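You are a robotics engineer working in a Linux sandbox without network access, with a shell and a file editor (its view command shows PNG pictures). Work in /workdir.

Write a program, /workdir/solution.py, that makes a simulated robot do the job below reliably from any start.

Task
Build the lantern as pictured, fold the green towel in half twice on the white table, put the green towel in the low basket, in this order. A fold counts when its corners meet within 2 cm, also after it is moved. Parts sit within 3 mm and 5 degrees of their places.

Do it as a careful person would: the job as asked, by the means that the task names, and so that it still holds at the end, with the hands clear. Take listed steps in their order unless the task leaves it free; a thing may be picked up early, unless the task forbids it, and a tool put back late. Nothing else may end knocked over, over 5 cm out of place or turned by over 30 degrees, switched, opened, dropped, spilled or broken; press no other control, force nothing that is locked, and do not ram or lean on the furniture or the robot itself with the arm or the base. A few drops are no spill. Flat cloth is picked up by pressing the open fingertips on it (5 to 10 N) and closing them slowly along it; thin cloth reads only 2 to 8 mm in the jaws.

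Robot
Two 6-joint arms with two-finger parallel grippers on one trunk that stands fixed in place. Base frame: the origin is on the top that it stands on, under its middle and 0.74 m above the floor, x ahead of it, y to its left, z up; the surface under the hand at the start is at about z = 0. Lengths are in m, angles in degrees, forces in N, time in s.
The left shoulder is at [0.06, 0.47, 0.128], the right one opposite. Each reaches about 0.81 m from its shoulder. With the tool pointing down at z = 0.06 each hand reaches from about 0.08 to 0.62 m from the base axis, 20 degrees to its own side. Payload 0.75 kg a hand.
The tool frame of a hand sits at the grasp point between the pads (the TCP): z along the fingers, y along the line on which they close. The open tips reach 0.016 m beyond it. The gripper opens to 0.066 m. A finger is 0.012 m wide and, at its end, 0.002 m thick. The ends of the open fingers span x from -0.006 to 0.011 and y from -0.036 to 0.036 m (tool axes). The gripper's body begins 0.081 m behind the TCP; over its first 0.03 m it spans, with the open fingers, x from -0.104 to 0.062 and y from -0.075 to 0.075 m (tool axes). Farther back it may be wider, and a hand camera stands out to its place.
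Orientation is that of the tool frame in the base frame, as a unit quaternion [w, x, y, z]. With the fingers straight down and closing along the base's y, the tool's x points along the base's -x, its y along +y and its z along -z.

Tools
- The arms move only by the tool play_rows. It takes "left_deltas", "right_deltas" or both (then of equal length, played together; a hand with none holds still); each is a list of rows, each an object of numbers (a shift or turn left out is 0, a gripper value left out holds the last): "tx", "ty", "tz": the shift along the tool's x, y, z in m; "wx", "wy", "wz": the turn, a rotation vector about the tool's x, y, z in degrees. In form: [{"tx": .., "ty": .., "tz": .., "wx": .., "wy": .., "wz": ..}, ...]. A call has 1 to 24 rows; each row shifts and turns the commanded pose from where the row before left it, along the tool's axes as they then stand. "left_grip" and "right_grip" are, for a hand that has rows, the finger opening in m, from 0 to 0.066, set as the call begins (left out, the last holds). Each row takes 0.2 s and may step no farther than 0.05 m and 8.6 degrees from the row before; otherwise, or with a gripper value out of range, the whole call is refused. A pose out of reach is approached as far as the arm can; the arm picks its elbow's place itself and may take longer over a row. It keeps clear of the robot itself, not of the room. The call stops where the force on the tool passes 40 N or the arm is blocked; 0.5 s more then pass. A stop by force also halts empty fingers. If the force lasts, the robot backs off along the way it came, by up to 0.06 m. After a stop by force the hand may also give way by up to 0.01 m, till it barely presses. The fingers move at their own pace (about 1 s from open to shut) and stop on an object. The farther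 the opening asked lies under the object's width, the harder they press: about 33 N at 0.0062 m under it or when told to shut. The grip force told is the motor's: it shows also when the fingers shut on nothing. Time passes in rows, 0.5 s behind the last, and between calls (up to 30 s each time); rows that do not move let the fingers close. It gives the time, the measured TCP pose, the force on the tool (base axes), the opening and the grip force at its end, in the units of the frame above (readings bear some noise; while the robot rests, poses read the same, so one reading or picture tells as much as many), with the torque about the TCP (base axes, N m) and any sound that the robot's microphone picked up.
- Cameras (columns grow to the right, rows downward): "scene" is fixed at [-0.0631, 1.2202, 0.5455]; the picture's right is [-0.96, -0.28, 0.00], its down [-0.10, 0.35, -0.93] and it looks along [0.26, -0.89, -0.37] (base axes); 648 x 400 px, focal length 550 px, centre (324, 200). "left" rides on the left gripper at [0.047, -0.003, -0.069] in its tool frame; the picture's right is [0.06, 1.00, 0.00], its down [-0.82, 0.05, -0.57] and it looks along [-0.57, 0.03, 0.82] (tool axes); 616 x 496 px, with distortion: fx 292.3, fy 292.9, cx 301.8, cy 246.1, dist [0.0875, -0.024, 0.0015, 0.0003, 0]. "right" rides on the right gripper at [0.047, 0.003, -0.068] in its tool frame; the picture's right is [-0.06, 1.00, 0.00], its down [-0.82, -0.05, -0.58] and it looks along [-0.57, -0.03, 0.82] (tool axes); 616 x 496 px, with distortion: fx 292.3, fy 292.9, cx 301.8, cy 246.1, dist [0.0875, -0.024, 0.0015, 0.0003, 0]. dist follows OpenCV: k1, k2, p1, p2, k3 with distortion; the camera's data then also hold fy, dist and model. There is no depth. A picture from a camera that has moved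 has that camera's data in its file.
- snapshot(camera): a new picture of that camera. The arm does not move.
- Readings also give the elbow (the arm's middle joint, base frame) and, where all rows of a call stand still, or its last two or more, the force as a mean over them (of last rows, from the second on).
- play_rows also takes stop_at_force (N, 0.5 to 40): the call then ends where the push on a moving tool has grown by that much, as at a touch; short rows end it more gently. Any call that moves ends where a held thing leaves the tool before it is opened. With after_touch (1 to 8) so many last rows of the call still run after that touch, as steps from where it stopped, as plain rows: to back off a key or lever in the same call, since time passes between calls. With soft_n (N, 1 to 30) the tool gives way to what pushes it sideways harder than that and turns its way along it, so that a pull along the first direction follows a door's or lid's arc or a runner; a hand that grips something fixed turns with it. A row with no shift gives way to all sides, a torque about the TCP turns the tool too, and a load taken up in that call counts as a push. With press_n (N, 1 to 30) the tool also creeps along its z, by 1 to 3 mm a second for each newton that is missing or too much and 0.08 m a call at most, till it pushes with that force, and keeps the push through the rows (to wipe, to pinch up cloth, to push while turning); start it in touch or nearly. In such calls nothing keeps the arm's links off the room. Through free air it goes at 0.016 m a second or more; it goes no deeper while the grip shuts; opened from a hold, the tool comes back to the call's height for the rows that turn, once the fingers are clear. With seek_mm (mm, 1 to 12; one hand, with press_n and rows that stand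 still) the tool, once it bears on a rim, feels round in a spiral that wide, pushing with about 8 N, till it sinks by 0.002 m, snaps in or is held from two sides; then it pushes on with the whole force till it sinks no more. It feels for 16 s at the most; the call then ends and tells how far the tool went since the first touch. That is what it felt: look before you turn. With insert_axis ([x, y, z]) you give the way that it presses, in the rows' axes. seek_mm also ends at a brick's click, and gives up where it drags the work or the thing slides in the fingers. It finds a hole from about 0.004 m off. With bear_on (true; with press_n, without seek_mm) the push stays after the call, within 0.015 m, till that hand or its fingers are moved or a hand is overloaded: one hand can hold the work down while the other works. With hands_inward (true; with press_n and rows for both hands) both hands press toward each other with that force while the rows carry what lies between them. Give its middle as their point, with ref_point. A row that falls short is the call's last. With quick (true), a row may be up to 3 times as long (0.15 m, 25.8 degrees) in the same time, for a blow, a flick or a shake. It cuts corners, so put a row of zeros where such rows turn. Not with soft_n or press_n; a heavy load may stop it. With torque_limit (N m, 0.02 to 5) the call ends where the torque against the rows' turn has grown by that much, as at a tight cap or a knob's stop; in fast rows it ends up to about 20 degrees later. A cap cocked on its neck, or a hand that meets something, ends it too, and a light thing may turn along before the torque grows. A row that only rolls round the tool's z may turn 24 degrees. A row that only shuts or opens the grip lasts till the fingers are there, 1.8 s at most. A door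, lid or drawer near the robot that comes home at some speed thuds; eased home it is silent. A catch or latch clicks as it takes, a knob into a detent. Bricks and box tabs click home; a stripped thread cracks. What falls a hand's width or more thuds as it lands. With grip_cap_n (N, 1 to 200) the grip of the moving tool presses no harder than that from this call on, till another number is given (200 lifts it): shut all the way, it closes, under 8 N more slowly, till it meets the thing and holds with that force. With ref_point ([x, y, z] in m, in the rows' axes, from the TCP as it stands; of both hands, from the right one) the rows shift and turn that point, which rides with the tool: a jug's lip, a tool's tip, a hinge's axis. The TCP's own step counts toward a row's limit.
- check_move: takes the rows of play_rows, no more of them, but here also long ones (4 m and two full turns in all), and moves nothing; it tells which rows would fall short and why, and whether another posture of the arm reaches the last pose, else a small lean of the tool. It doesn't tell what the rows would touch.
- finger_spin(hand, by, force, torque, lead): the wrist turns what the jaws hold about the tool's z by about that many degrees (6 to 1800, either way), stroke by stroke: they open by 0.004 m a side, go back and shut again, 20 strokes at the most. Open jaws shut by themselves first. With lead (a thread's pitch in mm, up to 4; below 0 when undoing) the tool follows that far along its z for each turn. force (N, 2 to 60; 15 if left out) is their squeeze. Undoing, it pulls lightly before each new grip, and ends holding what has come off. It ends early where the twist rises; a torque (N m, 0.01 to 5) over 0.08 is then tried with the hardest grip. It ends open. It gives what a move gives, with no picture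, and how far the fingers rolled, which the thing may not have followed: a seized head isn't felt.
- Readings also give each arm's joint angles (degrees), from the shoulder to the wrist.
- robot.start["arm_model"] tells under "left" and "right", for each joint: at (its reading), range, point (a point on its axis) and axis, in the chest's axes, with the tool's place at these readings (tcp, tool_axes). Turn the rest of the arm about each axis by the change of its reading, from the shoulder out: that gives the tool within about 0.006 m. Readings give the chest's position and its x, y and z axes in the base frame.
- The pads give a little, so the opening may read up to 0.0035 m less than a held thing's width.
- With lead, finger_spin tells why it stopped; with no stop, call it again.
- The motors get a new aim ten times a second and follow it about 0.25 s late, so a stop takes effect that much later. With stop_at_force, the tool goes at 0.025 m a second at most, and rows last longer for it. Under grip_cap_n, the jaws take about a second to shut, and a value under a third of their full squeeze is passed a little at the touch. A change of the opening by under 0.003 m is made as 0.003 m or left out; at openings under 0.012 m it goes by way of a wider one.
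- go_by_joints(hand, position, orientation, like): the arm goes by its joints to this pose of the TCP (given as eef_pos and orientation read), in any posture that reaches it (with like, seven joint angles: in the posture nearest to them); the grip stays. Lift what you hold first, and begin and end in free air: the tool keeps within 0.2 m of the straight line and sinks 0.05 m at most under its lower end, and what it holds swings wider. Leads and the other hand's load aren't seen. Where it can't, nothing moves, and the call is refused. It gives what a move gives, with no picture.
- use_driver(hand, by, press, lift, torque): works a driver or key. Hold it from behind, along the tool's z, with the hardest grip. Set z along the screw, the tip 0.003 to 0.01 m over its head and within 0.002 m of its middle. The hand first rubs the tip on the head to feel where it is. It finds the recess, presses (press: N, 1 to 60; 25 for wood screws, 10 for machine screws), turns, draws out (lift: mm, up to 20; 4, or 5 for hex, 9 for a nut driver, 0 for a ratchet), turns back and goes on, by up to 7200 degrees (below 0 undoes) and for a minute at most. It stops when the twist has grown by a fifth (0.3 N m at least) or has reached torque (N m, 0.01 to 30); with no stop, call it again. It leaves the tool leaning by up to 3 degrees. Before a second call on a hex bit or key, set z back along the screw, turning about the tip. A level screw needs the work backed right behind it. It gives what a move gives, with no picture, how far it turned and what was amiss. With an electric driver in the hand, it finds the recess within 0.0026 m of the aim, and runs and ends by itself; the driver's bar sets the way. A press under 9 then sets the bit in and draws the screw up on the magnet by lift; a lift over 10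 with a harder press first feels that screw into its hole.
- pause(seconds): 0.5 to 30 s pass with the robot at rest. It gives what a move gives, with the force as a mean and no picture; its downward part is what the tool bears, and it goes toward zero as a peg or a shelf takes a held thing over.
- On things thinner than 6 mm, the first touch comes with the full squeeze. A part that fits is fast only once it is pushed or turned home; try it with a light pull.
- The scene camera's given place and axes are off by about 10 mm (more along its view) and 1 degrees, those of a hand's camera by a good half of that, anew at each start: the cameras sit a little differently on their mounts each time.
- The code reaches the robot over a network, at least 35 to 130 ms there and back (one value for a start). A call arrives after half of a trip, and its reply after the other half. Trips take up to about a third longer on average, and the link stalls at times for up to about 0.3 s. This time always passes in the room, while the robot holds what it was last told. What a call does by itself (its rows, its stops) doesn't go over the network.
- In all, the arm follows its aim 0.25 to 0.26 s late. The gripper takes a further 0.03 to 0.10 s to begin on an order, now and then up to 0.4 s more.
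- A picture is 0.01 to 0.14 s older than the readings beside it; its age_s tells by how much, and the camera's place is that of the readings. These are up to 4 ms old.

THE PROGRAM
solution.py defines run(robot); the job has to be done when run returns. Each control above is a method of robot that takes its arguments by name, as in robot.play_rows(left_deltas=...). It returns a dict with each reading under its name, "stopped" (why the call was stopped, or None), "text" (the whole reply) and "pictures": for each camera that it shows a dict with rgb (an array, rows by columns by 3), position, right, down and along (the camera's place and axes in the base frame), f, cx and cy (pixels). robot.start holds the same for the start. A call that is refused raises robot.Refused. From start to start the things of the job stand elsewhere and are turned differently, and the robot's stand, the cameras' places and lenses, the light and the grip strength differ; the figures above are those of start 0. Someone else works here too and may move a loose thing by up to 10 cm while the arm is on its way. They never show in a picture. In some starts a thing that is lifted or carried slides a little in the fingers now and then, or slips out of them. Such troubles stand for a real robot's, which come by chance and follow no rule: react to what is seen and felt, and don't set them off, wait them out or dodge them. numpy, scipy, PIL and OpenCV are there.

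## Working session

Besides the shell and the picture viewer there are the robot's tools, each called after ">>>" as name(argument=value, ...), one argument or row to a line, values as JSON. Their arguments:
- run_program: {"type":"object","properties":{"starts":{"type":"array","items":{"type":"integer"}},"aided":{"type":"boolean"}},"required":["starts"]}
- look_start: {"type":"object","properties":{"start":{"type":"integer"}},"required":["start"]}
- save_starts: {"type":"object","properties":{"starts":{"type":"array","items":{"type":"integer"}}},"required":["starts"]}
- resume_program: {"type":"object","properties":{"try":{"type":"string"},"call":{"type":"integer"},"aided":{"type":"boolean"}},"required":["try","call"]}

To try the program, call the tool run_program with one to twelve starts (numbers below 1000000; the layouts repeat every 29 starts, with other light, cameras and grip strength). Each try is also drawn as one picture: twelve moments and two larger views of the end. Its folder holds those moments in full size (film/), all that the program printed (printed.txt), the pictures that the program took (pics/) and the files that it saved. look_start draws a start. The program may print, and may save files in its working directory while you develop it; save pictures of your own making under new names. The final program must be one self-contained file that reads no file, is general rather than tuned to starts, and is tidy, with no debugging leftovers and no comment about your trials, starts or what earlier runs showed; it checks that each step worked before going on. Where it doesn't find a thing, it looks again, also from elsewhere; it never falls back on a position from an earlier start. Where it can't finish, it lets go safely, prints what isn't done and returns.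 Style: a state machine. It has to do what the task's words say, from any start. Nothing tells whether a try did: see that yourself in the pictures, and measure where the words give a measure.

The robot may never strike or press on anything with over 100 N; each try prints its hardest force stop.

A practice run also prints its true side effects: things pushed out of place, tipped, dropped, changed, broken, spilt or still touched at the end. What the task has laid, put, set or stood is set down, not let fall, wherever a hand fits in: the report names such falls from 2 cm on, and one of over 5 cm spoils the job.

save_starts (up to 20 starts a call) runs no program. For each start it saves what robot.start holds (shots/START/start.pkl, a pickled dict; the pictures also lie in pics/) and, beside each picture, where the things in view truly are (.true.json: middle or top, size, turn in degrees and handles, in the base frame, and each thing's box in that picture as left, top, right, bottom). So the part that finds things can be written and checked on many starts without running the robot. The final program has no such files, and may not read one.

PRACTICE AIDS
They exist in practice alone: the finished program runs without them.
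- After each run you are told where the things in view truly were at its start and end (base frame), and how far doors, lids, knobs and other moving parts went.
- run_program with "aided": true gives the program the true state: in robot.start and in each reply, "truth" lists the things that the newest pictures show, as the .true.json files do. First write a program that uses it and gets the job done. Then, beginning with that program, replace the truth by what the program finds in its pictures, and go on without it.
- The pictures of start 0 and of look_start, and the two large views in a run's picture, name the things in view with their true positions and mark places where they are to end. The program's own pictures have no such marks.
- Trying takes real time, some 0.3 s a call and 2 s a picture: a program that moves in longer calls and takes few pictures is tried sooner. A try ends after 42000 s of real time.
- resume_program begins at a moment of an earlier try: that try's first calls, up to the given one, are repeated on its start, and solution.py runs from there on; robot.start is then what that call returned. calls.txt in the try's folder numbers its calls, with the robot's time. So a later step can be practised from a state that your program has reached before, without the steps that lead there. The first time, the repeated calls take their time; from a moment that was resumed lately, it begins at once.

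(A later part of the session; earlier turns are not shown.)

```bash
cd /workdir && cat src/40_parts.py; cat final.sh; ls dev | head -100; grep -n "" runs/237_start452/printed.txt | tail -30
```

```text
# ---------------------------------------------------------------- finding the lantern's parts

class Shape:
    """A part as a solid of revolution. Walls and rims are (radius, height) in mm; a negative radius faces inward."""

    def __init__(self, name, colour, outer, rims, inner=((0, 0),), glossy=False):
        self.name, self.colour, self.rims, self.glossy = name, np.array(colour), np.array(rims) * MM, glossy
        outer, inner = np.array(outer) * MM, np.array(inner) * MM
        self.radius, self.height = outer.max(0)
        self.doubt = 0.00033 / self.radius         # how much too high or low it may seem to stand
        self.levels = np.unique(np.r_[np.arange(0, self.height, MM), outer[:, 1], inner[:, 1]])
        self.outer, self.inner = (np.interp(self.levels, wall[:, 1], wall[:, 0]) for wall in (outer, inner))

    def met_at(self, eye, points):
        """How far along the way from the eye to each point the solid is first met; infinite where it is not."""
        rays = points - eye
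        share = (self.levels - eye[2]) / rays[:, 2:]
        radius = np.hypot(eye[0] + rays[:, :1] * share, eye[1] + rays[:, 1:2] * share)
        return np.where((self.inner <= radius) & (radius <= self.outer) & (share > 0), share, np.inf).min(1)

    def silhouette(self, eye):
        """Points on the outline as seen from the eye, with the directions along it and away from the solid."""
        spokes = np.array([direction(angle) for angle in range(0, 360, 4)])
        points = [spokes * abs(radius) + UP * height for radius, height in self.rims]
        away = [spokes * np.sign(radius) for radius, _ in self.rims]
        along = [np.cross(UP, spokes)] * len(self.rims)
        if self.height > 2 * self.radius and length(eye[:2]) > self.radius:
            heights = np.arange(0.003, self.height - 0.002, 0.0025)[:, None]
            for side in (1, -1):
                spoke = direction(heading(eye) + side * np.degrees(np.arccos(self.radius / length(eye[:2]))))
                points.append(spoke * self.radius + UP * heights)
                away.append(spoke + 0 * heights)
                along.append(UP + 0 * heights)
        points, along, away = map(np.vstack, (points, along, away))
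        free = np.isinf(self.met_at(eye, points + away * 0.0002))
        keep = free | (self is TEALIGHT)           # its wax also stands out against its own metal side
        return points[keep], along[keep], away[keep], free[keep]


# Colours are red, green, blue and coolness; the last tells wax and bright brass from the white table.
TABLE_COLOUR, BROWN = np.array([0.85, 0.85, 0.85, 1.0]), (0.08, 0.04, 0.02, 0.3)
FOOT = Shape("foot", BROWN, [(44, 0), (44, 5.5), (30, 14), (30, 17), (37, 21), (37, 24), (27.6, 24.1), (27.6, 30)],
             [(44, 0), (44, 5.5), (37, 24), (27.6, 30)], [(0, 24), (23.2, 24.1)])
CUP = Shape("cup", (1.0, 0.55, 0.4, 0.22), [(22.5, 0), (22.5, 14)], [(22.5, 0), (22.5, 14)], [(0, 4), (19.7, 4.1)],
            glossy=True)
TEALIGHT = Shape("tealight", (1.0, 0.95, 0.85, 0.6), [(18.4, 0), (18.4, 16.6)], [(18.4, 16.6)])
GLASS = Shape("glass", (0.32, 0.12, 0.06, 0.3), [(31, 0), (31, 70)], [(31, 0), (31, 70)], glossy=True)
BAND = Shape("band", BROWN, [(35, 0), (35, 16)], [(35, 0), (35, 16), (-31.7, 0), (-31.7, 16)], [(31.7, 0)])
CROWN = Shape("crown", BROWN, [(27.3, 0), (27.3, 5.9), (32, 6), (32, 16.6), (21.5, 25)],
              [(27.3, 0), (32, 6), (32, 16.6), (21.5, 25)], [(13, 0)])
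PARTS = (FOOT, CUP, TEALIGHT, GLASS, BAND, CROWN)


class Outline:
    """The edges that a part should show in a view, and the colour in which each stands out from what is behind it."""

    def __init__(self, view, shape, pose, others, close=False):
        points, along, away, free = shape.silhouette(pose.inward(view.camera.p))
        behind, nearest = np.tile(TABLE_COLOUR, (len(points), 1)), np.full(len(points), np.inf)
        for other, place in others.items():
            met = other.met_at(place.inward(view.camera.p), place.inward(pose.outward(points + away * MM)))
            behind[met < nearest], nearest = other.colour, np.minimum(met, nearest)
        step = (behind - shape.colour) / (np.minimum(behind, shape.colour) + 0.06) * (free | np.isinf(nearest))[:, None]
        pixels, ahead, beside = (view.project(pose.outward(points + 0.0001 * shift)) for shift in (0, along, away))
        normals = unit(ahead - pixels)[:, ::-1] * [1, -1]
        normals *= np.sign(((beside - pixels) * normals).sum(1, keepdims=True))
        if close and shape is TEALIGHT:            # brightness gives a finer edge, but may rise or fall there
            outside, inside = (sample(view.light, pixels + side * 2.5 * normals)[:, 1] for side in (1, -1))
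            clear = np.abs(outside - inside) > 0.12 * inside
            step[clear] = np.outer(np.sign(outside - inside), [0, 0.6, 0, 0])[clear]
        strongest = np.eye(4)[np.abs(step).argmax(1)]
        keep = (nearest > 1) & (np.abs(step).max(1) > 0.3)
        self.whole = len(points)
        self.points, self.pixels, self.normals = points[keep], pixels[keep], normals[keep]
        self.mix, self.strength = (strongest * np.sign(step))[keep], np.abs(step).max(1)[keep]


class Sighting:
    """A part's outline fitted to a picture."""

    def __init__(self, view, shape, pose, match, extent):
        self.view, self.shape, self.pose = view, shape, pose
        self.match = match                 # share of the visible outline that lies on edges
        self.extent = extent               # share of the whole outline that does
        self.in_camera = view.camera.inverse() * pose

    def at_level(self, z):
        """The part's place if it stands on this level; its distance is what a picture tells least well."""
        ray = self.pose.outward(UP * self.shape.height / 2) - self.view.camera.p
        return self.pose.p + ray * (z - self.pose.p[2]) / ray[2]


def best_shift(view, shape, guess, others, shifts, pitch):
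    """The guess moved by that one of the shifts at which the outline matches the picture best."""
    outline = Outline(view, shape, guess, others)
    every = slice(None, None, len(outline.points) // 45 + 1)
    normals, mix = outline.normals[every], outline.mix[every]
    pixels = view.project(guess.outward(outline.points[every]) + shifts[:, None])
    reach = max(2.5, 0.8 * pitch * view.focal[0] / length(guess.p - view.camera.p))
    outside, inside = ((sample(view.channels, pixels + side * reach * normals) * mix).sum(2) for side in (1, -1))
    step = np.log((np.abs(outside) + 0.04) / (np.abs(inside) + 0.04)) * mix.sum(1) / np.log1p(outline.strength[every])
    shown = view.shows(pixels)
    return guess.shifted(shifts[((np.clip(step, -0.7, 0.7) * shown).sum(1) / (shown.sum(1) + 6)).argmax()])


def search_table(view, shape, guess, others, slack):
    if len(Outline(view, shape, guess, others).points) < 14:
        return guess
    return best_shift(view, shape, guess, others, Chart((-slack, -slack), (slack, slack), 0.003).points().reshape(-1, 3), 0.003)


def search_near(view, shape, guess, others, slack):
    ray = guess.p - view.camera.p
    pixel = length(ray) / view.focal[0]
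    across = unit(np.cross(ray, view.camera.R[:, 1]))
    aside = np.linspace(-slack, slack, min(2 * int(slack / pixel / 2.5) + 3, 41))
    deeper = np.linspace(-1.5 * slack, 1.5 * slack, 2 * int(slack / pixel * shape.radius / length(ray) / 2) + 3)
    grid = np.stack(np.meshgrid(aside, aside, deeper), -1).reshape(-1, 3)
    shifts = grid @ np.array([across, np.cross(across, unit(ray)), unit(ray)])
    return best_shift(view, shape, guess, others, shifts, aside[1] - aside[0])


def sight(view, shape, guess, others=None, slack=0.0, lean=0.3, least=0.6):
    """Fits a part near a guessed pose that may be off by `slack` and tilted by `lean`; None if it is not there."""
    others = others or {}
    middle = view.camera.inward(guess.p)
    if middle[2] < 0.5 * length(middle) or len(Outline(view, shape, guess, others).points) < 14:
        return None
    start = pose = search_near(view, shape, guess, others, slack) if slack else guess
    prior, change = np.array([1 / 6, 1 / 6, 1 / 6, 1 / lean, 1 / lean]), np.zeros(5)

    def placed(change):
        return start * Pose.of(np.r_[change, 0])

    for reach in (6, 4, 2, 2):
        outline = Outline(view, shape, pose, others, close=reach == 2)
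        if len(outline.points) < 14:
            return None
        found, contrast = find_steps(view.channels, outline.pixels, outline.normals, outline.mix, reach)
        found -= outline.normals * outline.mix[:, 3:]          # a colour spreads by about a pixel
        shown = view.shows(outline.pixels) & view.shows(found)
        good = shown & (contrast > (0.008 if shape.glossy else 0.04) * outline.strength)

        def gaps(change):
            return ((view.project(placed(change).outward(outline.points)) - found) * outline.normals).sum(1)

        misfit = gaps(change)
        slopes = np.stack([(gaps(change + 0.01 * axis) - misfit) / 0.01 for axis in np.eye(5)], 1)
        step = np.zeros(5)
        for scale in (reach, reach / 2, reach / 3, reach / 4):
            weights = good / (1 + ((misfit + slopes @ step) / scale) ** 2)
            step = -np.linalg.solve(slopes.T * weights @ slopes + np.diag(prior ** 2),
                                    slopes.T @ (weights * misfit) + prior ** 2 * change)
        change = change + step
        pose = placed(change)
    hits = (good & (np.abs(gaps(change)) < 0.6 + 0.0003 * view.focal[0] / middle[2])).sum()
    if hits < 14 or hits < least * shown.sum():
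        return None
    return Sighting(view, shape, pose, hits / shown.sum(), hits / outline.whole)


def is_warm(light):
    return light[..., 0] > 1.6 * light[..., 2] + 0.004


def is_amber(light):
    return (light[..., 0] > 0.13) & (light[..., 0] > 2.5 * light[..., 1])


def colour_fits(sighting):
    """Whether the picture has the part's colour where the fitted part is, and not where it is open."""
    view, shape, pose = sighting.view, sighting.shape, sighting.pose
    if shape is GLASS:                     # from above only its rim shows the colour
        ring = np.array([direction(angle) for angle in range(0, 360, 10)])
        rim = view.project(pose.outward(ring * 0.95 * shape.radius + UP * shape.height))
        if np.mean(is_amber(sample(view.light, rim)) & view.shows(rim)) > 0.5:
            return True
    points = np.array([direction(angle) * share * shape.radius + UP * shape.height * 0.8
                       for share in np.linspace(0.1, 0.95, 12) for angle in range(0, 360, 20)])
    pixels = view.project(pose.outward(points))
    shown = view.shows(pixels)
    solid = np.isfinite(shape.met_at(pose.inward(view.camera.p), points))[shown]
    light = sample(view.light, pixels)[shown]
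    if solid.sum() < 12:
        return False
    red, green, blue = np.median(light[solid], axis=0)
    if shape is TEALIGHT:
        return red > 0.2 and 0.55 * red < blue < red and np.std(light[:, 1]) < 0.3 * green
    if shape is GLASS:                     # much of it may only mirror the room
        return np.mean(is_amber(light)) > 0.2
    if np.mean(is_warm(light) == solid) < 0.8:
        return False
    if shape is CUP:
        return green > 0.035 and green > 5 * blue and red < 2.7 * green
    return red < 0.17


def patches(view, shapes):
    """For each patch in the view that has the colour and size of one of these parts: the part and where its middle would be."""
    chart = Chart(view.camera.p - 0.6, view.camera.p + 0.6, 0.003)
    image, valid = view.from_above(chart, 0.015)
    red, blue = image[..., 0], image[..., 2]
    warm = cv2.morphologyEx(np.uint8(is_warm(image) & valid), cv2.MORPH_CLOSE, disc(2))
    bright = blurred(red, 1.5)
    waxy = (blurred(blue, 1.0) < 0.88 * blurred(red, 1.0)) & (blue > 0.65 * red) & (blue > 0.25)
    pale = np.uint8((waxy | (bright > 1.08 * cv2.morphologyEx(bright, cv2.MORPH_OPEN, disc(11)) + 0.03) & (blue > 0.4)) & valid)
    for mask, kinds in ((warm, set(shapes) - {TEALIGHT}), (cv2.erode(pale, disc(3)), set(shapes) & {TEALIGHT})):
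        for contour in cv2.findContours(mask, cv2.RETR_EXTERNAL, cv2.CHAIN_APPROX_NONE)[0]:
            (column, row), radius = cv2.minEnclosingCircle(contour)
            ray = at_height(chart.place([row, column]), 0.015) - view.camera.p
            yield {shape: view.camera.p + ray * (shape.height / 2 - view.camera.p[2]) / ray[2] for shape in kinds
                   if (0.2 if shape is TEALIGHT else 0.6) < radius * chart.step / shape.radius < (3.2 if shape is GLASS else 1.8)}


def clearest(sightings):
    return max(filter(None, sightings), key=lambda s: s.match + 0.2 * s.extent, default=None)


def spot_parts(view, shapes, slack):
    """Sightings of these parts, standing anywhere on the table in the view."""
    sightings = []
    for patch in patches(view, shapes):
        found = [sight(view, shape, Pose(at_height(middle, 0)), slack=0.015 + 0.2 * slack, least=0.72) for shape, middle in patch.items()]
        sightings.append(clearest(s for s in found if s and s.extent > 0.45 and abs(s.pose.p[2]) < slack and colour_fits(s)))
    return list(filter(None, sightings))


def spot_lying(view, shape):
    """The pose of a tall part that lies on its side in the view, or None."""
    found = [sight(view, shape, Pose(at_height(patch[shape], shape.radius) - axis * shape.height / 2, tipped(axis)),
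                   slack=0.012, lean=8, least=0.72)
             for patch in patches(view, [shape]) if patch for axis in map(direction, range(0, 180, 15))]
    best = clearest(s for s in found if s and s.extent > 0.6 and abs(s.pose.tilt() - 90) < 8
                    and abs(s.pose.outward(UP * shape.height / 2)[2] - shape.radius) < 0.012 and colour_fits(s))
    return best and Pose(at_height(best.pose.p, shape.radius), tipped(at_height(best.pose.R[:, 2], 0)))


def agreed(sightings, within):
    """Of the sightings of each part, those that agree best on where it stands."""
    kept = []
    for shape in PARTS:
        own = [s for s in sightings if s.shape is shape]
        groups = [[s for s in own if length(s.pose.p - middle.pose.p) < within] for middle in own]
        kept += max(groups, key=lambda group: sum(s.match * s.extent for s in group), default=[])
    return kept


def calibrate(arms, sightings, known):
    """Fits the arms' errors so that all sightings of a part meet on the table; gives the parts' places."""
    shapes = [shape for shape in PARTS if shape not in known and any(s.shape is shape for s in sightings)]
    views = list({id(s.view): s.view for s in sightings}.values())
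    spread = np.tile([3, 3, 3, 3, 3, 3, 2, 2, 2, 0.3, 0.3, 0.3], len(arms))
    middles = np.array([s.in_camera.outward(UP * s.shape.height / 2) for s in sightings])
    ranges = np.linalg.norm(middles, axis=1)
    radii = np.array([s.shape.radius * s.view.focal[0] for s in sightings]) / ranges
    weights = np.array([min(1.0, s.extent + 0.1) ** 2 for s in sightings])[:, None]

    def unpack(values):
        errors = dict(zip(arms, values[:len(spread)].reshape(-1, 12)))
        places = values[len(spread):-1].reshape(-1, 2) * MM
        return errors, {**known, **{shape: at_height(xy, 0) for shape, xy in zip(shapes, places)}}

    def misfit(values):
        errors, places = unpack(values)
        cameras = {id(v): v.arm.true_pose(v.joints, errors[v.arm]) * v.arm.mount for v in views}
        expected = np.array([cameras[id(s.view)].inward(places[s.shape] + UP * s.shape.height / 2) for s in sightings])
        aside = (unit(expected) - unit(middles)) / 0.003
        size = (np.log(np.linalg.norm(expected, axis=1) / ranges) * radii - values[-1]) / 0.4
        return np.r_[(np.c_[aside, size] * weights).ravel(), values[:len(spread)] / spread, values[-1] / 0.3]

    start = [np.median([s.pose.p[:2] for s in sightings if s.shape is shape], axis=0) / MM for shape in shapes]
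    values = np.concatenate([arm.errors for arm in arms] + start + [[0.0]])
    for loss, scale in (("soft_l1", 3.0), ("cauchy", 2.0)):
        fit = least_squares(misfit, values, loss=loss, f_scale=scale, max_nfev=25)
        values = fit.x
    errors, places = unpack(values)
    for arm in arms:
        arm.errors = errors[arm]
    return places


def is_green(light):
    return (light[..., 1] > 1.22 * light[..., 0]) & (light[..., 1] > 1.08 * light[..., 2]) & (light[..., 1] > 0.04)


class Ground:
    """A map of the table round the parts: where it is bare, and where other things stand."""

    def __init__(self, views, parts, shoulder):
        self.chart = chart = Chart((-0.1, -0.2), (0.8, 0.85), 0.005)
        points = chart.points()
        seen, bare, green = np.zeros((3, *chart.shape))
        for view in views:
            covered = np.zeros((view.height, view.width), np.uint8)
            for shape, place in parts.items():
                hull = [place + direction(angle) * (shape.radius + 0.012) + UP * height
                        for angle in range(0, 360, 20) for height in (0, shape.height)]
                if view.camera.inward(place)[2] > 0.1:
                    cv2.fillConvexPoly(covered, cv2.convexHull(np.int32(view.project(np.array(hull)))), 1)
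            pixels = view.project(points)
            light = sample(view.light, pixels)
            valid = view.shows(pixels) & (sample(covered, pixels) == 0) & (np.linalg.norm(points - view.camera.p, axis=2) < 0.62)
            seen += valid
            bare += valid & (light.min(2) > 0.3) & (light.min(2) > 0.75 * light.max(2))
            green += valid & is_green(light)
        towel = cv2.morphologyEx(np.uint8(green > 0.5 * seen), cv2.MORPH_OPEN, disc(2))
        self.towel_side = points[towel > 0, 1].max(initial=chart.low[1])
        taken = (bare + green < 0.7 * seen) & (cv2.dilate(towel, disc(3)) == 0)
        base = np.linalg.norm(points[..., :2] - shoulder[:2], axis=2) < 0.14
        taken = cv2.morphologyEx(np.uint8(taken & ~base), cv2.MORPH_OPEN, np.ones((2, 2)))
        self.room = (cv2.distanceTransform(1 - taken, cv2.DIST_L2, 5) - cv2.distanceTransform(taken, cv2.DIST_L2, 5)) * chart.step
        self.bare_room = cv2.distanceTransform(np.uint8((seen > 0) & (taken == 0) & ~base), cv2.DIST_L2, 5) * chart.step
#!/bin/bash
# builds the tidy solution.py
cd /workdir; cat src/*.py | grep -v -E '^\s*note\(|^\s*at = arm\.tips|self\.force = ' | sed -e "s/; tr(self, '')//" > solution.py
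python3 -c "import ast;ast.parse(open('/workdir/solution.py').read())" && wc -l solution.py; grep -n -E 'note\(|\btr\(|truth|open\(|pickle|print\(' solution.py
70_orderA.py
90_orderA.py
all.sh
base0.py
bs.py
cal1.py
cal2.py
cal3.py
cal4.py
cal5.py
cal6.py
carry.py
cloth_lib.py
common.py
crops.py
cy.py
cyc.py
cyc2.py
cyc3.py
cyc4.py
cyc5.py
cyc6.py
cyc7.py
data.py
e1.py
e10.py
e2.py
e3.py
e4.py
e5.py
e6.py
e7.py
e8.py
e9.py
exp_band.py
exp_cloth1.py
exp_cloth2.py
exp_cloth3.py
exp_cloth4.py
exp_cloth5.py
exp_cloth6.py
exp_cloth7.py
exp_cloth8.py
exp_fine.py
exp_fric.py
exp_l1.py
exp_step.py
exp_tv.py
f1.py
f2.py
f2a.py
f2all.py
f2stat.py
flaps.py
flapx.py
from031.py
ft.sh
gm.py
hooks.py
hs.py
kin0.py
left_behind.py
lib.py
lt.py
m.sh
meas.py
montage.py
mosaic.py
moved.py
n.sh
nn.sh
note.py
old_60.py
old_70.py
p_393.py
p_band.py
p_drag.py
p_f2.py
p_hold.py
p_ly.py
p_miss.py
p_probe.py
p_s2.py
p_s3.py
p_saw.py
p_sl2.py
p_sl3.py
p_snag.py
p_take.py
p_tug.py
pc.py
pm.py
pm2.py
pp.sh
probe.py
r068.py
relay.py
sc.py
sc1.py
scs.py
1:pick_part: stopped in row 4 (left hand): the held thing left the tool
2:put_back: stopped in row 1 (left hand): the held thing left the tool
3:fit_part: stopped in row 1 (left hand): the held thing left the tool
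4:check_part: the band does not sit in its place
5:pick_part: the band is not in sight
6:check_part: the band does not sit in its place
7:pick_part: the band is not in sight
8:check_part: the band does not sit in its place
9:pick_part: the band is not in sight
10:check_part: the band does not sit in its place
11:pick_part: the band is not in sight
12:check_part: the band does not sit in its place
13:pick_part: the band is not in sight
14:check_part: the band does not sit in its place
15:pick_part: the band is not in sight
16:check_part: the band does not sit in its place
17:pick_part: the band is not in sight
18:Not done: the lantern's band is not in its place; the lantern's crown is not in its place; the towel is not folded twice; the towel is not in the basket
```

```bash
cd /workdir && ./final.sh; python3 dev/unused.py; cp solution.py final_238.py; diff final_237.py final_238.py; cat dev/spread.py
```

```text
2347 solution.py
2182:            print(f"{self.state}: {trouble}")
2288:            print("check_fold: the corners do not meet")
2335:        print("Not done: " + "; ".join(undone) if undone else "Done.")
unused def run
undefined {'np', 'cv2', 'Rotation', 'least_squares'}
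long []
blank runs []
1548c1548
< FIRST_AIM, SECOND_AIM = {"left": (0.0215, 0.011), "right": (0.0335, 0.0155)}, {"left": (0.0235, 0.0005)}
---
> FIRST_AIM, SECOND_AIM = {"left": (0.0215, 0.0095), "right": (0.033, 0.014)}, {"left": (0.022, 0.0005)}
2035c2035
<             if self.folds:                 # with no pleat in the jaws, the corners come down nearer to the fingers
---
>             if self.folds:                 # the more pleats the jaws hold, the farther from the fingers the corners come down
2037,2038c2037
<             else:
<                 pinch.depth -= np.interp(pinch.arm.opening, (0.0027, 0.003), (0.006, 0.0))
---
>                 pinch.depth += np.interp(pinch.arm.opening, (0.0073, 0.0083), (0.0, 0.004))
2324c2323
<         return "even_in_basket" if self.towel.even_up(OPEN_END, 0.0145, Basket.FLOOR) else "finish"
---
>         return "even_in_basket" if self.towel.even_up(OPEN_END, 0.0175, Basket.FLOOR) else "finish"
import sys,numpy as np
for l in sys.stdin:
    n,*v=l.split(); c=np.array(v,float).reshape(4,2); d=np.linalg.norm(c[:,None]-c,axis=2)
    print(n,'%.1f'%d.max(),np.unravel_index(d.argmax(),d.shape)[0],np.unravel_index(d.argmax(),d.shape)[1],'s',(c-c[0])[1:,0],'o',-(c-c[0])[1:,1])
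```

>>> run_program(
  starts=[462,463,464,465,466,467],
)

```text
start 462: the program ran to its end; ended at 781 s after 462 calls; force stops 0; side effects: none; picture: runs/238_start462/film.png
truly, at the start (base frame, m): lantern foot middle [0.14, 0.176, 0.015], turned -114.0 degrees; lantern cup middle [0.246, 0.407, 0.007], turned -132.0 degrees; lantern tealight middle [0.393, 0.273, 0.009], turned -175.0 degrees; lantern glass middle [0.471, 0.173, 0.035], turned -94.0 degrees; lantern band middle [0.12, 0.298, 0.008], turned -161.0 degrees; lantern crown middle [0.375, 0.353, 0.013], turned -119.0 degrees; green towel middle [0.306, -0.111, 0.004], its own corners [[0.19, -0.354, 0.003], [0.322, -0.22, 0.008], [0.407, 0.138, 0.003], [0.334, -0.051, 0.008]], 81% lying open; white table top [0.35, -0.1, 0.0], turned -90.0 degrees; low basket top [0.377, -0.461, 0.004], turned -90.0 degrees; leaflet middle [0.639, -0.08, 0.133], turned -93.0 degrees; laundry powder box middle [0.7, 0.25, 0.118], turned -90.0 degrees; low basket middle [0.377, -0.461, 0.034], turned -90.0 degrees
truly, at the end (base frame, m): lantern foot middle [0.443, 0.452, 0.015], turned -93.0 degrees; lantern glass middle [0.443, 0.452, 0.059], turned -144.0 degrees; lantern band middle [0.442, 0.453, 0.032], turned -142.0 degrees; lantern crown middle [0.442, 0.452, 0.1], turned 180.0 degrees; green towel middle [0.384, -0.457, 0.016], its own corners [[0.27, -0.405, 0.007], [0.264, -0.404, 0.013], [0.265, -0.405, 0.019], [0.272, -0.399, 0.024]], 27% lying open; white table top [0.35, -0.1, 0.0], turned -90.0 degrees; low basket top [0.377, -0.461, 0.004], turned -90.0 degrees; low basket middle [0.377, -0.461, 0.034], turned -90.0 degrees; parts bin middle [0.395,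 -0.66, 0.063], turned -90.0 degrees; lid middle [0.7, -0.45, 0.249], turned -90.0 degrees; parts bin middle [0.65, 0.46, 0.063], turned -90.0 degrees; washing machine start button middle [0.213, 0.745, 0.021], slid to -0.0 (shut 0.0, open 0.002); fabric softener middle [0.7, -0.45, 0.132], turned -90.0 degrees
truly, parts that move: washing machine start button slides from 0 (shut) to 2 (open) mm: -0 at the start, -0 to -0 on the way, -0 at the end; washing machine power button slides from 0 (shut) to 2 (open) mm: -0 at the start, -0 to -0 on the way, -0 at the end
pick_part: the tealight has been moved
pick_part: the fingers have missed the band
pick_part: the fingers have missed the band
pick_part: the fingers have missed the band
Done.

start 463: the program ran to its end; ended at 746 s after 433 calls; force stops 0; side effects: none; picture: runs/238_start463/film.png
truly, at the start (base frame, m): lantern foot middle [0.198, 0.095, 0.015], turned -130.0 degrees; lantern cup middle [0.166, 0.304, 0.007], turned 25.0 degrees; lantern tealight middle [0.39, 0.308, 0.009], turned 101.0 degrees; lantern glass middle [0.399, 0.39, 0.035], turned -9.0 degrees; lantern band middle [0.545, 0.275, 0.008], turned -8.0 degrees; lantern crown middle [0.272, 0.411, 0.013], turned 103.0 degrees; green towel middle [0.371, -0.112, 0.004], its own corners [[0.238, -0.346, 0.003], [0.378, -0.221, 0.008], [0.489, 0.13, 0.003], [0.402, -0.053, 0.008]], 81% lying open; white table top [0.35, -0.1, 0.0], turned -90.0 degrees; low basket top [0.39, -0.456, 0.004], turned -88.0 degrees; laundry powder box middle [0.7, 0.25, 0.118], turned -90.0 degrees; low basket middle [0.39, -0.456, 0.034], turned -88.0 degrees; leaflet middle [0.65, -0.078, 0.133], turned -91.0 degrees;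 parts bin middle [0.65, 0.46, 0.063], turned -90.0 degrees
truly, at the end (base frame, m): lantern foot middle [0.468, 0.477, 0.015], turned -159.0 degrees; lantern glass middle [0.469, 0.478, 0.059], turned -90.0 degrees; lantern band middle [0.469, 0.478, 0.032], turned -98.0 degrees; lantern crown middle [0.468, 0.479, 0.1], turned 23.0 degrees; green towel middle [0.404, -0.459, 0.016], its own corners [[0.292, -0.4, 0.007], [0.283, -0.404, 0.011], [0.287, -0.405, 0.019], [0.296, -0.4, 0.024]], 26% lying open; white table top [0.35, -0.1, 0.0], turned -90.0 degrees; low basket top [0.39, -0.456, 0.004], turned -88.0 degrees; low basket middle [0.39, -0.456, 0.034], turned -88.0 degrees; parts bin middle [0.395, -0.66, 0.063], turned -90.0 degrees; fabric softener middle [0.7, -0.45, 0.132], turned -90.0 degrees; parts bin middle [0.653, 0.461, 0.063], turned -90.0 degrees
truly, parts that move: washing machine start button slides from 0 (shut) to 2 (open) mm: -0 at the start, -0 to -0 on the way, -0 at the end
pick_part: the cup has been moved
Done.

start 464: the program ran to its end; ended at 710 s after 425 calls; force stops 0; side effects: none; picture: runs/238_start464/film.png
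truly, at the start (base frame, m): lantern foot middle [0.202, 0.163, 0.015], turned 112.0 degrees; lantern cup middle [0.057, 0.283, 0.007], turned -40.0 degrees; lantern tealight middle [0.357, 0.383, 0.009], turned 27.0 degrees; lantern glass middle [0.532, 0.204, 0.035], turned 68.0 degrees; lantern band middle [0.513, 0.323, 0.008], turned -103.0 degrees; lantern crown middle [0.386, 0.216, 0.013], turned -1.0 degrees; green towel middle [0.397, -0.118, 0.004], its own corners [[0.274, -0.356, 0.003], [0.409, -0.228, 0.008], [0.504, 0.128, 0.003], [0.426, -0.059, 0.008]], 81% lying open; white table top [0.35, -0.1, 0.0], turned -90.0 degrees; low basket top [0.383, -0.454, 0.004], turned -89.0 degrees; leaflet middle [0.645, -0.074, 0.133], turned -91.0 degrees; low basket middle [0.383, -0.454, 0.034], turned -89.0 degrees; laundry powder box middle [0.7, 0.25, 0.118], turned -90.0 degrees
truly, at the end (base frame, m): lantern foot middle [0.435, 0.453, 0.015], turned 131.0 degrees; lantern glass middle [0.434, 0.452, 0.059], turned 48.0 degrees; lantern band middle [0.435, 0.453, 0.032], turned -65.0 degrees; lantern crown middle [0.434, 0.452, 0.1], turned -3.0 degrees; green towel middle [0.398, -0.453, 0.017], its own corners [[0.283, -0.396, 0.007], [0.276, -0.397, 0.012], [0.282, -0.399, 0.019], [0.29, -0.395, 0.024]], 26% lying open; white table top [0.35, -0.1, 0.0], turned -90.0 degrees; low basket top [0.383, -0.454, 0.004], turned -89.0 degrees; low basket middle [0.383, -0.454, 0.034], turned -89.0 degrees; parts bin middle [0.395, -0.66, 0.063], turned -90.0 degrees; lid middle [0.7, -0.45, 0.249], turned -90.0 degrees; parts bin middle [0.65, 0.46, 0.063], turned -90.0 degrees; fabric softener middle [0.7, -0.45, 0.132], turned -90.0 degrees
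truly, parts that move: washing machine start button slides from 0 (shut) to 2 (open) mm: -0 at the start, -0 to -0 on the way, -0 at the end
Done.

start 465: the program ran to its end; ended at 742 s after 442 calls; force stops 0; side effects: none; picture: runs/238_start465/film.png
truly, at the start (base frame, m): lantern foot middle [0.278, 0.164, 0.015], turned -119.0 degrees; lantern cup middle [0.156, 0.237, 0.007], turned 17.0 degrees; lantern tealight middle [0.168, 0.359, 0.009], turned 9.0 degrees; lantern glass middle [0.491, 0.194, 0.035], turned 159.0 degrees; lantern band middle [0.36, 0.308, 0.008], turned 86.0 degrees; lantern crown middle [0.021, 0.215, 0.013], turned 52.0 degrees; green towel middle [0.391, -0.103, 0.004], its own corners [[0.258, -0.337, 0.003], [0.399, -0.212, 0.008], [0.509, 0.139, 0.003], [0.422, -0.044, 0.008]], 81% lying open; white table top [0.35, -0.1, 0.0], turned -90.0 degrees; low basket top [0.365, -0.463, 0.004], turned -88.0 degrees; leaflet middle [0.645, -0.083, 0.133], turned -91.0 degrees; low basket middle [0.365, -0.463, 0.034], turned -88.0 degrees; laundry powder box middle [0.7, 0.25, 0.118], turned -90.0 degrees
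truly, at the end (base frame, m): lantern foot middle [0.329, 0.429, 0.015], turned -68.0 degrees; lantern glass middle [0.33, 0.429, 0.059], turned 168.0 degrees; lantern band middle [0.329, 0.429, 0.032], turned 99.0 degrees; lantern crown middle [0.33, 0.429, 0.1], turned 142.0 degrees; green towel middle [0.381, -0.459, 0.017], its own corners [[0.266, -0.404, 0.007], [0.258, -0.406, 0.012], [0.26, -0.406, 0.023], [0.27, -0.41, 0.03]], 27% lying open; white table top [0.35, -0.1, 0.0], turned -90.0 degrees; low basket top [0.365, -0.463, 0.004], turned -88.0 degrees; low basket middle [0.365, -0.463, 0.034], turned -88.0 degrees; parts bin middle [0.395, -0.66, 0.063], turned -90.0 degrees; lid middle [0.7, -0.45, 0.249], turned -90.0 degrees; parts bin middle [0.65, 0.46, 0.063], turned -90.0 degrees; fabric softener middle [0.7, -0.45, 0.132], turned -90.0 degrees
truly, parts that move: washing machine start button slides from 0 (shut) to 2 (open) mm: -0 at the start, -0 to -0 on the way, -0 at the end
Done.

start 466: the program ran to its end; ended at 796 s after 461 calls; force stops 0; side effects: none; picture: runs/238_start466/film.png
truly, at the start (base frame, m): lantern foot middle [0.176, 0.268, 0.015], turned -8.0 degrees; lantern cup middle [0.418, 0.376, 0.007], turned -84.0 degrees; lantern tealight middle [0.264, 0.118, 0.009], turned -103.0 degrees; lantern glass middle [0.32, 0.317, 0.035], turned 168.0 degrees; lantern band middle [0.5, 0.286, 0.008], turned 100.0 degrees; lantern crown middle [0.319, 0.463, 0.013], turned -140.0 degrees; green towel middle [0.327, -0.092, 0.004], its own corners [[0.229, -0.343, 0.003], [0.35, -0.199, 0.008], [0.409, 0.164, 0.003], [0.349, -0.029, 0.008]], 81% lying open; white table top [0.35, -0.1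, 0.0], turned -90.0 degrees; low basket top [0.388, -0.462, 0.004], turned -91.0 degrees; leaflet middle [0.625, -0.094, 0.133], turned -92.0 degrees; laundry powder box middle [0.7, 0.25, 0.118], turned -90.0 degrees; low basket middle [0.388, -0.462, 0.034], turned -91.0 degrees; parts bin middle [0.65, 0.46, 0.063], turned -90.0 degrees
truly, at the end (base frame, m): lantern foot middle [0.453, 0.481, 0.015], turned -38.0 degrees; lantern glass middle [0.454, 0.482, 0.059], turned 117.0 degrees; lantern band middle [0.455, 0.481, 0.032], turned 27.0 degrees; lantern crown middle [0.454, 0.482, 0.1], turned 131.0 degrees; green towel middle [0.404, -0.464, 0.016], its own corners [[0.289, -0.406, 0.007], [0.283, -0.405, 0.013], [0.283, -0.413, 0.019], [0.295, -0.409, 0.025]], 27% lying open; white table top [0.35, -0.1, 0.0], turned -90.0 degrees; low basket top [0.388, -0.462, 0.004], turned -91.0 degrees; low basket middle [0.388, -0.462, 0.034], turned -91.0 degrees; parts bin middle [0.395, -0.66, 0.063], turned -90.0 degrees; lid middle [0.7, -0.45, 0.249], turned -90.0 degrees; parts bin middle [0.65, 0.46, 0.063], turned -90.0 degrees; washing machine start button middle [0.214, 0.745, 0.021], slid to -0.0 (shut 0.0, open 0.002); fabric softener middle [0.7, -0.45, 0.132], turned -90.0 degrees
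truly, parts that move: washing machine start button slides from 0 (shut) to 2 (open) mm: -0 at the start, -0 to -0 on the way, -0 at the end
pick_part: the fingers have missed the band
Done.

start 467: the program ran to its end; ended at 826 s after 496 calls; force stops 0; side effects: none; picture: runs/238_start467/film.png
truly, at the start (base frame, m): lantern foot middle [0.16, 0.188, 0.015], turned -140.0 degrees; lantern cup middle [0.196, 0.399, 0.007], turned -122.0 degrees; lantern tealight middle [0.301, 0.423, 0.009], turned 57.0 degrees; lantern glass middle [0.573, 0.171, 0.035], turned -159.0 degrees; lantern band middle [0.435, 0.294, 0.008], turned 22.0 degrees; lantern crown middle [0.373, 0.164, 0.013], turned -96.0 degrees; green towel middle [0.371, -0.112, 0.004], its own corners [[0.237, -0.346, 0.003], [0.378, -0.221, 0.008], [0.489, 0.13, 0.003], [0.402, -0.053, 0.008]], 81% lying open; white table top [0.35, -0.1, 0.0], turned -90.0 degrees; leaflet middle [0.647, -0.104, 0.133], turned -94.0 degrees; low basket middle [0.398, -0.463, 0.034], turned -91.0 degrees; laundry powder box middle [0.7, 0.25, 0.118], turned -90.0 degrees
truly, at the end (base frame, m): lantern foot middle [0.406, 0.418, 0.015], turned -76.0 degrees; lantern glass middle [0.406, 0.419, 0.059], turned -108.0 degrees; lantern band middle [0.407, 0.419, 0.032], turned 70.0 degrees; lantern crown middle [0.406, 0.42, 0.1], turned -64.0 degrees; green towel middle [0.41, -0.462, 0.016], its own corners [[0.296, -0.394, 0.007], [0.287, -0.403, 0.01], [0.292, -0.412, 0.019], [0.302, -0.405, 0.028]], 27% lying open; white table top [0.35, -0.1, 0.0], turned -90.0 degrees; low basket top [0.398, -0.463, 0.004], turned -91.0 degrees; low basket middle [0.398, -0.463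, 0.034], turned -91.0 degrees; parts bin middle [0.395, -0.66, 0.063], turned -90.0 degrees; lid middle [0.7, -0.45, 0.249], turned -90.0 degrees; parts bin middle [0.65, 0.46, 0.063], turned -90.0 degrees; fabric softener middle [0.7, -0.45, 0.132], turned -90.0 degrees
truly, parts that move: washing machine start button slides from 0 (shut) to 2 (open) mm: -0 at the start, -0 to -0 on the way, -0 at the end
place_foot: stopped in row 7 (left hand): the held thing left the tool
place_foot: the foot has been moved
pick_part: the tealight has been moved
pick_part: the fingers do not get down beside the glass
fit_part: stopped in row 5 (left hand): the held thing left the tool
check_part: the band does not sit in its place
pick_part: the band has been moved
Done.
```

```bash
cd /workdir && python3 dev/spread.py <<E
462 270 405 264 404 265 405 272 399
463 292 400 283 404 287 405 296 400
464 283 396 276 397 282 399 290 395
465 266 404 258 406 260 406 270 410
466 289 406 283 405 283 413 295 409
467 296 394 287 403 292 412 302 405
E
```

```text
462 9.4 1 3 s [-6. -5.  2.] o [ 1. -0.  6.]
463 13.6 1 3 s [-9. -5.  4.] o [-4. -5. -0.]
464 14.1 1 3 s [-7. -1.  7.] o [-1. -3.  1.]
465 12.6 1 3 s [-8. -6.  4.] o [-2. -2. -6.]
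466 12.6 1 3 s [-6. -6.  6.] o [ 1. -7. -3.]
467 18.4 0 2 s [-9. -4.  6.] o [ -9. -18. -11.]
```

View /workdir/runs/238_start467/film.png

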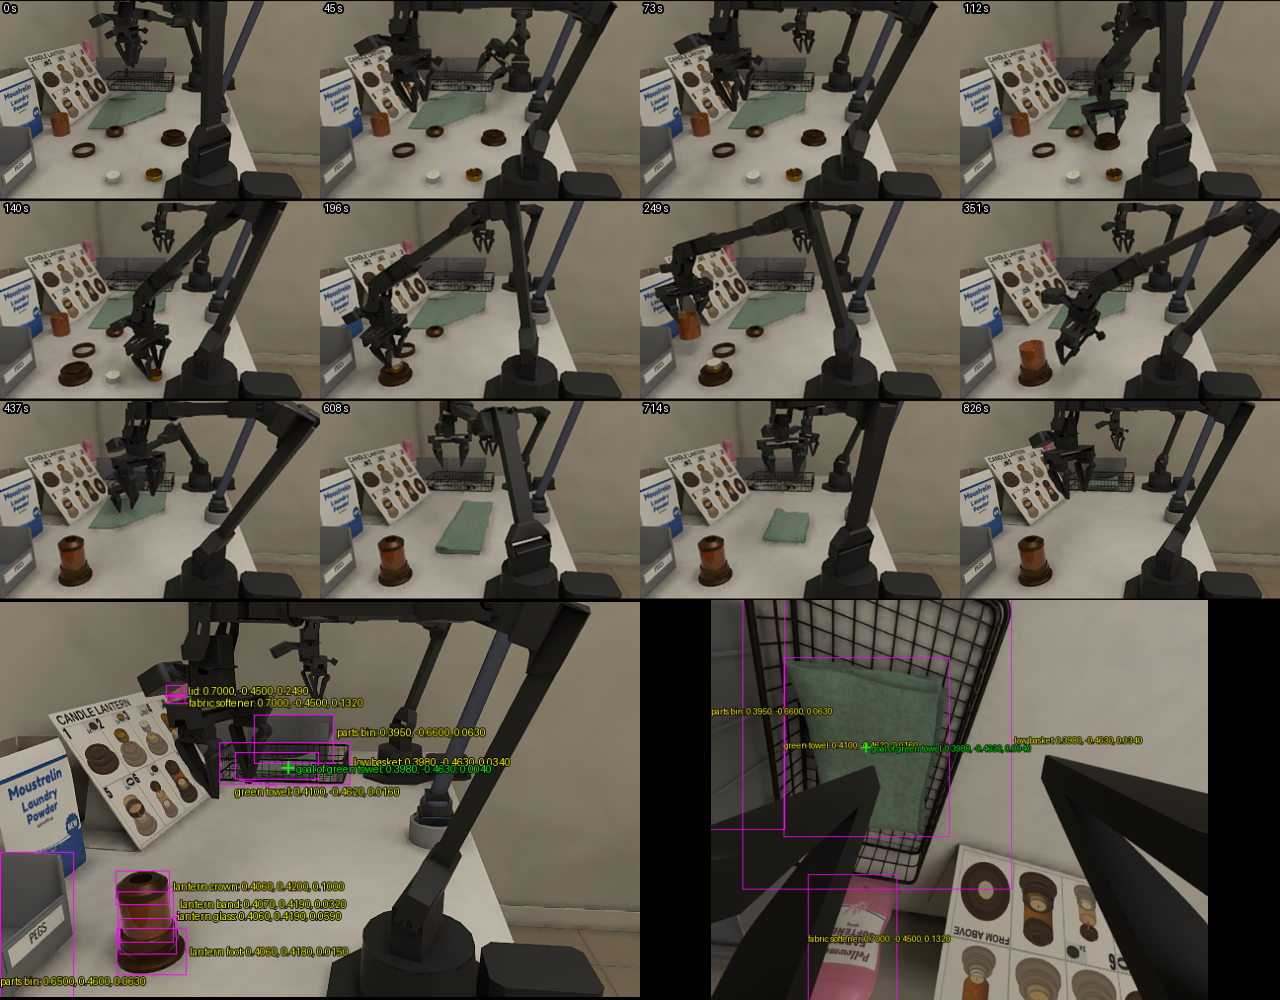

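>>> run_program(
  starts=[468,469,470,471],
)

```text
start 468: the program ran to its end; ended at 703 s after 403 calls; force stops 0; side effects: none; picture: runs/239_start468/film.png
truly, at the start (base frame, m): lantern foot middle [0.289, 0.175, 0.015], turned -179.0 degrees; lantern cup middle [0.455, 0.324, 0.007], turned 58.0 degrees; lantern tealight middle [0.44, 0.204, 0.009], turned 66.0 degrees; lantern band middle [0.069, 0.245, 0.008], turned 104.0 degrees; lantern crown middle [0.239, 0.35, 0.013], turned -5.0 degrees; green towel middle [0.405, -0.105, 0.004], its own corners [[0.269, -0.337, 0.003], [0.411, -0.214, 0.008], [0.526, 0.136, 0.003], [0.437, -0.046, 0.008]], 81% lying open; white table top [0.35, -0.1, 0.0], turned -90.0 degrees; low basket top [0.455, -0.468, 0.004], turned -91.0 degrees; leaflet middle [0.66, -0.116, 0.133], turned -89.0 degrees; laundry powder box middle [0.7, 0.25, 0.118], turned -90.0 degrees; low basket middle [0.455, -0.468, 0.034], turned -91.0 degrees
truly, at the end (base frame, m): lantern foot middle [0.331, 0.43, 0.015], turned -129.0 degrees; lantern glass middle [0.332, 0.43, 0.059], turned 105.0 degrees; lantern band middle [0.332, 0.431, 0.032], turned -174.0 degrees; lantern crown middle [0.332, 0.431, 0.1], turned 45.0 degrees; green towel middle [0.475, -0.466, 0.016], its own corners [[0.365, -0.414, 0.007], [0.356, -0.404, 0.013], [0.354, -0.414, 0.018], [0.365, -0.409, 0.026]], 27% lying open; white table top [0.35, -0.1, 0.0], turned -90.0 degrees; low basket top [0.455, -0.468, 0.004], turned -91.0 degrees; low basket middle [0.455, -0.468, 0.034], turned -91.0 degrees; parts bin middle [0.395, -0.66, 0.063], turned -90.0 degrees; lid middle [0.7, -0.45, 0.249], turned -90.0 degrees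; parts bin middle [0.65, 0.46, 0.063], turned -90.0 degrees; fabric softener middle [0.7, -0.45, 0.132], turned -90.0 degrees
truly, parts that move: washing machine start button slides from 0 (shut) to 2 (open) mm: -0 at the start, -0 to -0 on the way, -0 at the end
Done.

start 469: the program ran to its end; ended at 743 s after 424 calls; force stops 0; side effects: none; picture: runs/239_start469/film.png
truly, at the start (base frame, m): lantern foot middle [0.223, 0.239, 0.015], turned 168.0 degrees; lantern tealight middle [0.483, 0.372, 0.009], turned -81.0 degrees; lantern glass middle [0.462, 0.284, 0.035], turned 114.0 degrees; lantern band middle [0.557, 0.319, 0.008], turned -179.0 degrees; lantern crown middle [0.346, 0.543, 0.013], turned 6.0 degrees; green towel middle [0.371, -0.012, 0.004], its own corners [[0.238, -0.246, 0.003], [0.378, -0.121, 0.008], [0.489, 0.23, 0.003], [0.402, 0.047, 0.008]], 81% lying open; white table top [0.35, 0.0, 0.0], turned -90.0 degrees; low basket top [0.384, -0.358, 0.004], turned -89.0 degrees; leaflet middle [0.64, -0.022, 0.133], turned -95.0 degrees; low basket middle [0.384, -0.358, 0.034], turned -89.0 degrees; laundry powder box middle [0.7, 0.35, 0.118], turned -90.0 degrees
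truly, at the end (base frame, m): lantern foot middle [0.463, 0.577, 0.015], turned 128.0 degrees; lantern glass middle [0.463, 0.577, 0.059], turned 54.0 degrees; lantern band middle [0.464, 0.577, 0.032], turned 179.0 degrees; lantern crown middle [0.463, 0.576, 0.1], turned -105.0 degrees; green towel middle [0.391, -0.357, 0.018], its own corners [[0.292, -0.288, 0.007], [0.281, -0.293, 0.007], [0.276, -0.299, 0.016], [0.287, -0.295, 0.023]], 25% lying open; white table top [0.35, 0.0, 0.0], turned -90.0 degrees; low basket top [0.384, -0.358, 0.004], turned -89.0 degrees; low basket middle [0.384, -0.358, 0.034], turned -89.0 degrees; parts bin middle [0.395, -0.56, 0.063], turned -90.0 degrees; lid middle [0.7, -0.35, 0.249], turned -90.0 degrees; fabric softener middle [0.7, -0.35, 0.132], turned -90.0 degrees; laundry powder box middle [0.7, 0.35, 0.118], turned -90.0 degrees
pick_part: the fingers have missed the band
Done.

start 470: the program ran to its end; ended at 954 s after 578 calls; force stops 0; side effects: none; picture: runs/239_start470/film.png
truly, at the start (base frame, m): lantern foot middle [0.349, 0.246, 0.015], turned 161.0 degrees; lantern cup middle [0.263, 0.349, 0.007], turned 180.0 degrees; lantern tealight middle [0.229, 0.44, 0.009], turned -58.0 degrees; lantern glass middle [0.45, 0.497, 0.035], turned 28.0 degrees; lantern band middle [0.503, 0.371, 0.008], turned 5.0 degrees; lantern crown middle [0.37, 0.379, 0.013], turned -78.0 degrees; green towel middle [0.371, -0.062, 0.004], its own corners [[0.238, -0.296, 0.003], [0.378, -0.171, 0.008], [0.489, 0.18, 0.003], [0.402, -0.003, 0.008]], 81% lying open; white table top [0.35, -0.05, 0.0], turned -90.0 degrees; low basket top [0.432, -0.413, 0.004], turned -90.0 degrees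; leaflet middle [0.635, -0.053, 0.133], turned -92.0 degrees; low basket middle [0.432, -0.413, 0.034], turned -90.0 degrees; laundry powder box middle [0.7, 0.3, 0.118], turned -90.0 degrees
truly, at the end (base frame, m): lantern foot middle [0.328, 0.491, 0.015], turned -165.0 degrees; lantern glass middle [0.329, 0.491, 0.059], turned -21.0 degrees; lantern band middle [0.33, 0.491, 0.032], turned 162.0 degrees; lantern crown middle [0.328, 0.491, 0.1], turned -46.0 degrees; green towel middle [0.443, -0.41, 0.016], its own corners [[0.333, -0.352, 0.007], [0.324, -0.346, 0.013], [0.325, -0.353, 0.02], [0.333, -0.355, 0.028]], 27% lying open; white table top [0.35, -0.05, 0.0], turned -90.0 degrees; low basket top [0.432, -0.413, 0.004], turned -90.0 degrees; low basket middle [0.432, -0.413, 0.034], turned -90.0 degrees; parts bin middle [0.395, -0.61, 0.063], turned -90.0 degrees; lid middle [0.7, -0.4, 0.249], turned -90.0 degrees; parts bin middle [0.65, 0.51, 0.063], turned -90.0 degrees; fabric softener middle [0.7, -0.4, 0.132], turned -90.0 degrees; laundry powder box middle [0.702, 0.3, 0.118], turned -90.0 degrees
truly, parts that move: washing machine start button slides from 0 (shut) to 2 (open) mm: -0 at the start, -0 to -0 on the way, -0 at the end
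pick_part: the fingers have missed the band
pick_part: the fingers have missed the band
pick_part: the fingers have missed the band
pick_part: the fingers have missed the band
pick_part: the fingers have missed the band
pick_part: the fingers have missed the band
pick_part: stopped in row 5 (left hand): the held thing left the tool
pick_part: the fingers have missed the band
pick_part: the fingers have missed the band
pick_part: the fingers have missed the band
Done.

start 471: the program ran to its end; ended at 742 s after 445 calls; force stops 0; side effects: none; picture: runs/239_start471/film.png
truly, at the start (base frame, m): lantern foot middle [0.139, 0.131, 0.015], turned 148.0 degrees; lantern cup middle [0.267, 0.408, 0.007], turned -86.0 degrees; lantern tealight middle [0.35, 0.235, 0.009], turned -60.0 degrees; lantern glass middle [0.539, 0.197, 0.035], turned 154.0 degrees; lantern band middle [0.445, 0.315, 0.008], turned 156.0 degrees; lantern crown middle [0.174, 0.343, 0.013], turned 86.0 degrees; green towel middle [0.371, -0.112, 0.004], its own corners [[0.237, -0.346, 0.003], [0.378, -0.221, 0.008], [0.489, 0.13, 0.003], [0.402, -0.053, 0.008]], 81% lying open; white table top [0.35, -0.1, 0.0], turned -90.0 degrees; low basket top [0.407, -0.45, 0.004], turned -89.0 degrees; leaflet middle [0.653, -0.1, 0.133], turned -87.0 degrees; low basket middle [0.407, -0.45, 0.034], turned -89.0 degrees; laundry powder box middle [0.7, 0.25, 0.118], turned -90.0 degrees
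truly, at the end (base frame, m): lantern foot middle [0.378, 0.42, 0.015], turned -141.0 degrees; lantern glass middle [0.378, 0.419, 0.059], turned 144.0 degrees; lantern band middle [0.379, 0.419, 0.032], turned 170.0 degrees; lantern crown middle [0.379, 0.42, 0.1], turned 126.0 degrees; green towel middle [0.424, -0.45, 0.016], its own corners [[0.312, -0.386, 0.007], [0.306, -0.389, 0.012], [0.305, -0.391, 0.018], [0.32, -0.382, 0.024]], 27% lying open; white table top [0.35, -0.1, 0.0], turned -90.0 degrees; low basket top [0.407, -0.45, 0.004], turned -89.0 degrees; low basket middle [0.407, -0.45, 0.034], turned -89.0 degrees; parts bin middle [0.395, -0.66, 0.063], turned -90.0 degrees; lid middle [0.7, -0.45, 0.249], turned -90.0 degrees; parts bin middle [0.65, 0.46, 0.063], turned -90.0 degrees; fabric softener middle [0.7, -0.45, 0.132], turned -90.0 degrees
truly, parts that move: washing machine start button slides from 0 (shut) to 2 (open) mm: -0 at the start, -0 to -0 on the way, -0 at the end
pick_part: the fingers do not get down beside the glass
pick_part: the fingers have missed the band
put_back: stopped in row 2 (left hand): the held thing left the tool
Done.
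```

```bash
cd /workdir && python3 dev/spread.py <<E
468 365 414 356 404 354 414 365 409
469 292 288 281 293 276 299 287 295
470 333 352 324 346 325 353 333 355
471 312 386 306 389 305 391 320 382
E
cp -r src bak_src_28; ls runs/239_start469 runs/239_start469/film; ls runs/239_start469/pics | tail -8; cat dev/pm2.py
```

```text
468 13.5 0 1 s [ -9. -11.   0.] o [10. -0.  5.]
469 19.4 0 2 s [-11. -16.  -5.] o [ -5. -11.  -7.]
470 12.7 1 3 s [-9. -8.  0.] o [ 6. -1. -3.]
471 17.5 2 3 s [-6. -7.  8.] o [-3. -5.  4.]
runs/239_start469:
calls.txt
film
film.png
pics
printed.txt
solution.py

runs/239_start469/film:
00_0s.png
01_26s.png
02_73s.png
03_97s.png
04_130s.png
05_166s.png
06_235s.png
07_298s.png
08_375s.png
09_467s.png
10_641s.png
11_743s.png
464_right.json
464_right.png
466_right.json
466_right.png
468_right.json
468_right.png
469_right.json
469_right.png
import sys,glob,cv2,numpy as np
run,cols,k=sys.argv[1],int(sys.argv[2]),float(sys.argv[3]); ims=[]
for a in sys.argv[4:]:
    s,n=a.split(':')
    im=cv2.imread(glob.glob('/workdir/runs/%s_start%s/pics/%03d_*.png'%(run,s,int(n)))[0]); im=cv2.resize(cv2.rotate(im,cv2.ROTATE_180),None,fx=k,fy=k,interpolation=cv2.INTER_AREA)
    im=np.uint8(np.clip(im*(215/np.percentile(im,95)),0,255)); cv2.putText(im,a,(4,16),0,0.55,(0,255,255),1); ims.append(im)
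ims+=[ims[0]*0]*(-len(ims)%cols); cv2.imwrite('/workdir/out/m.png',np.vstack([np.hstack(ims[i:i+cols]) for i in range(0,len(ims),cols)]))
```

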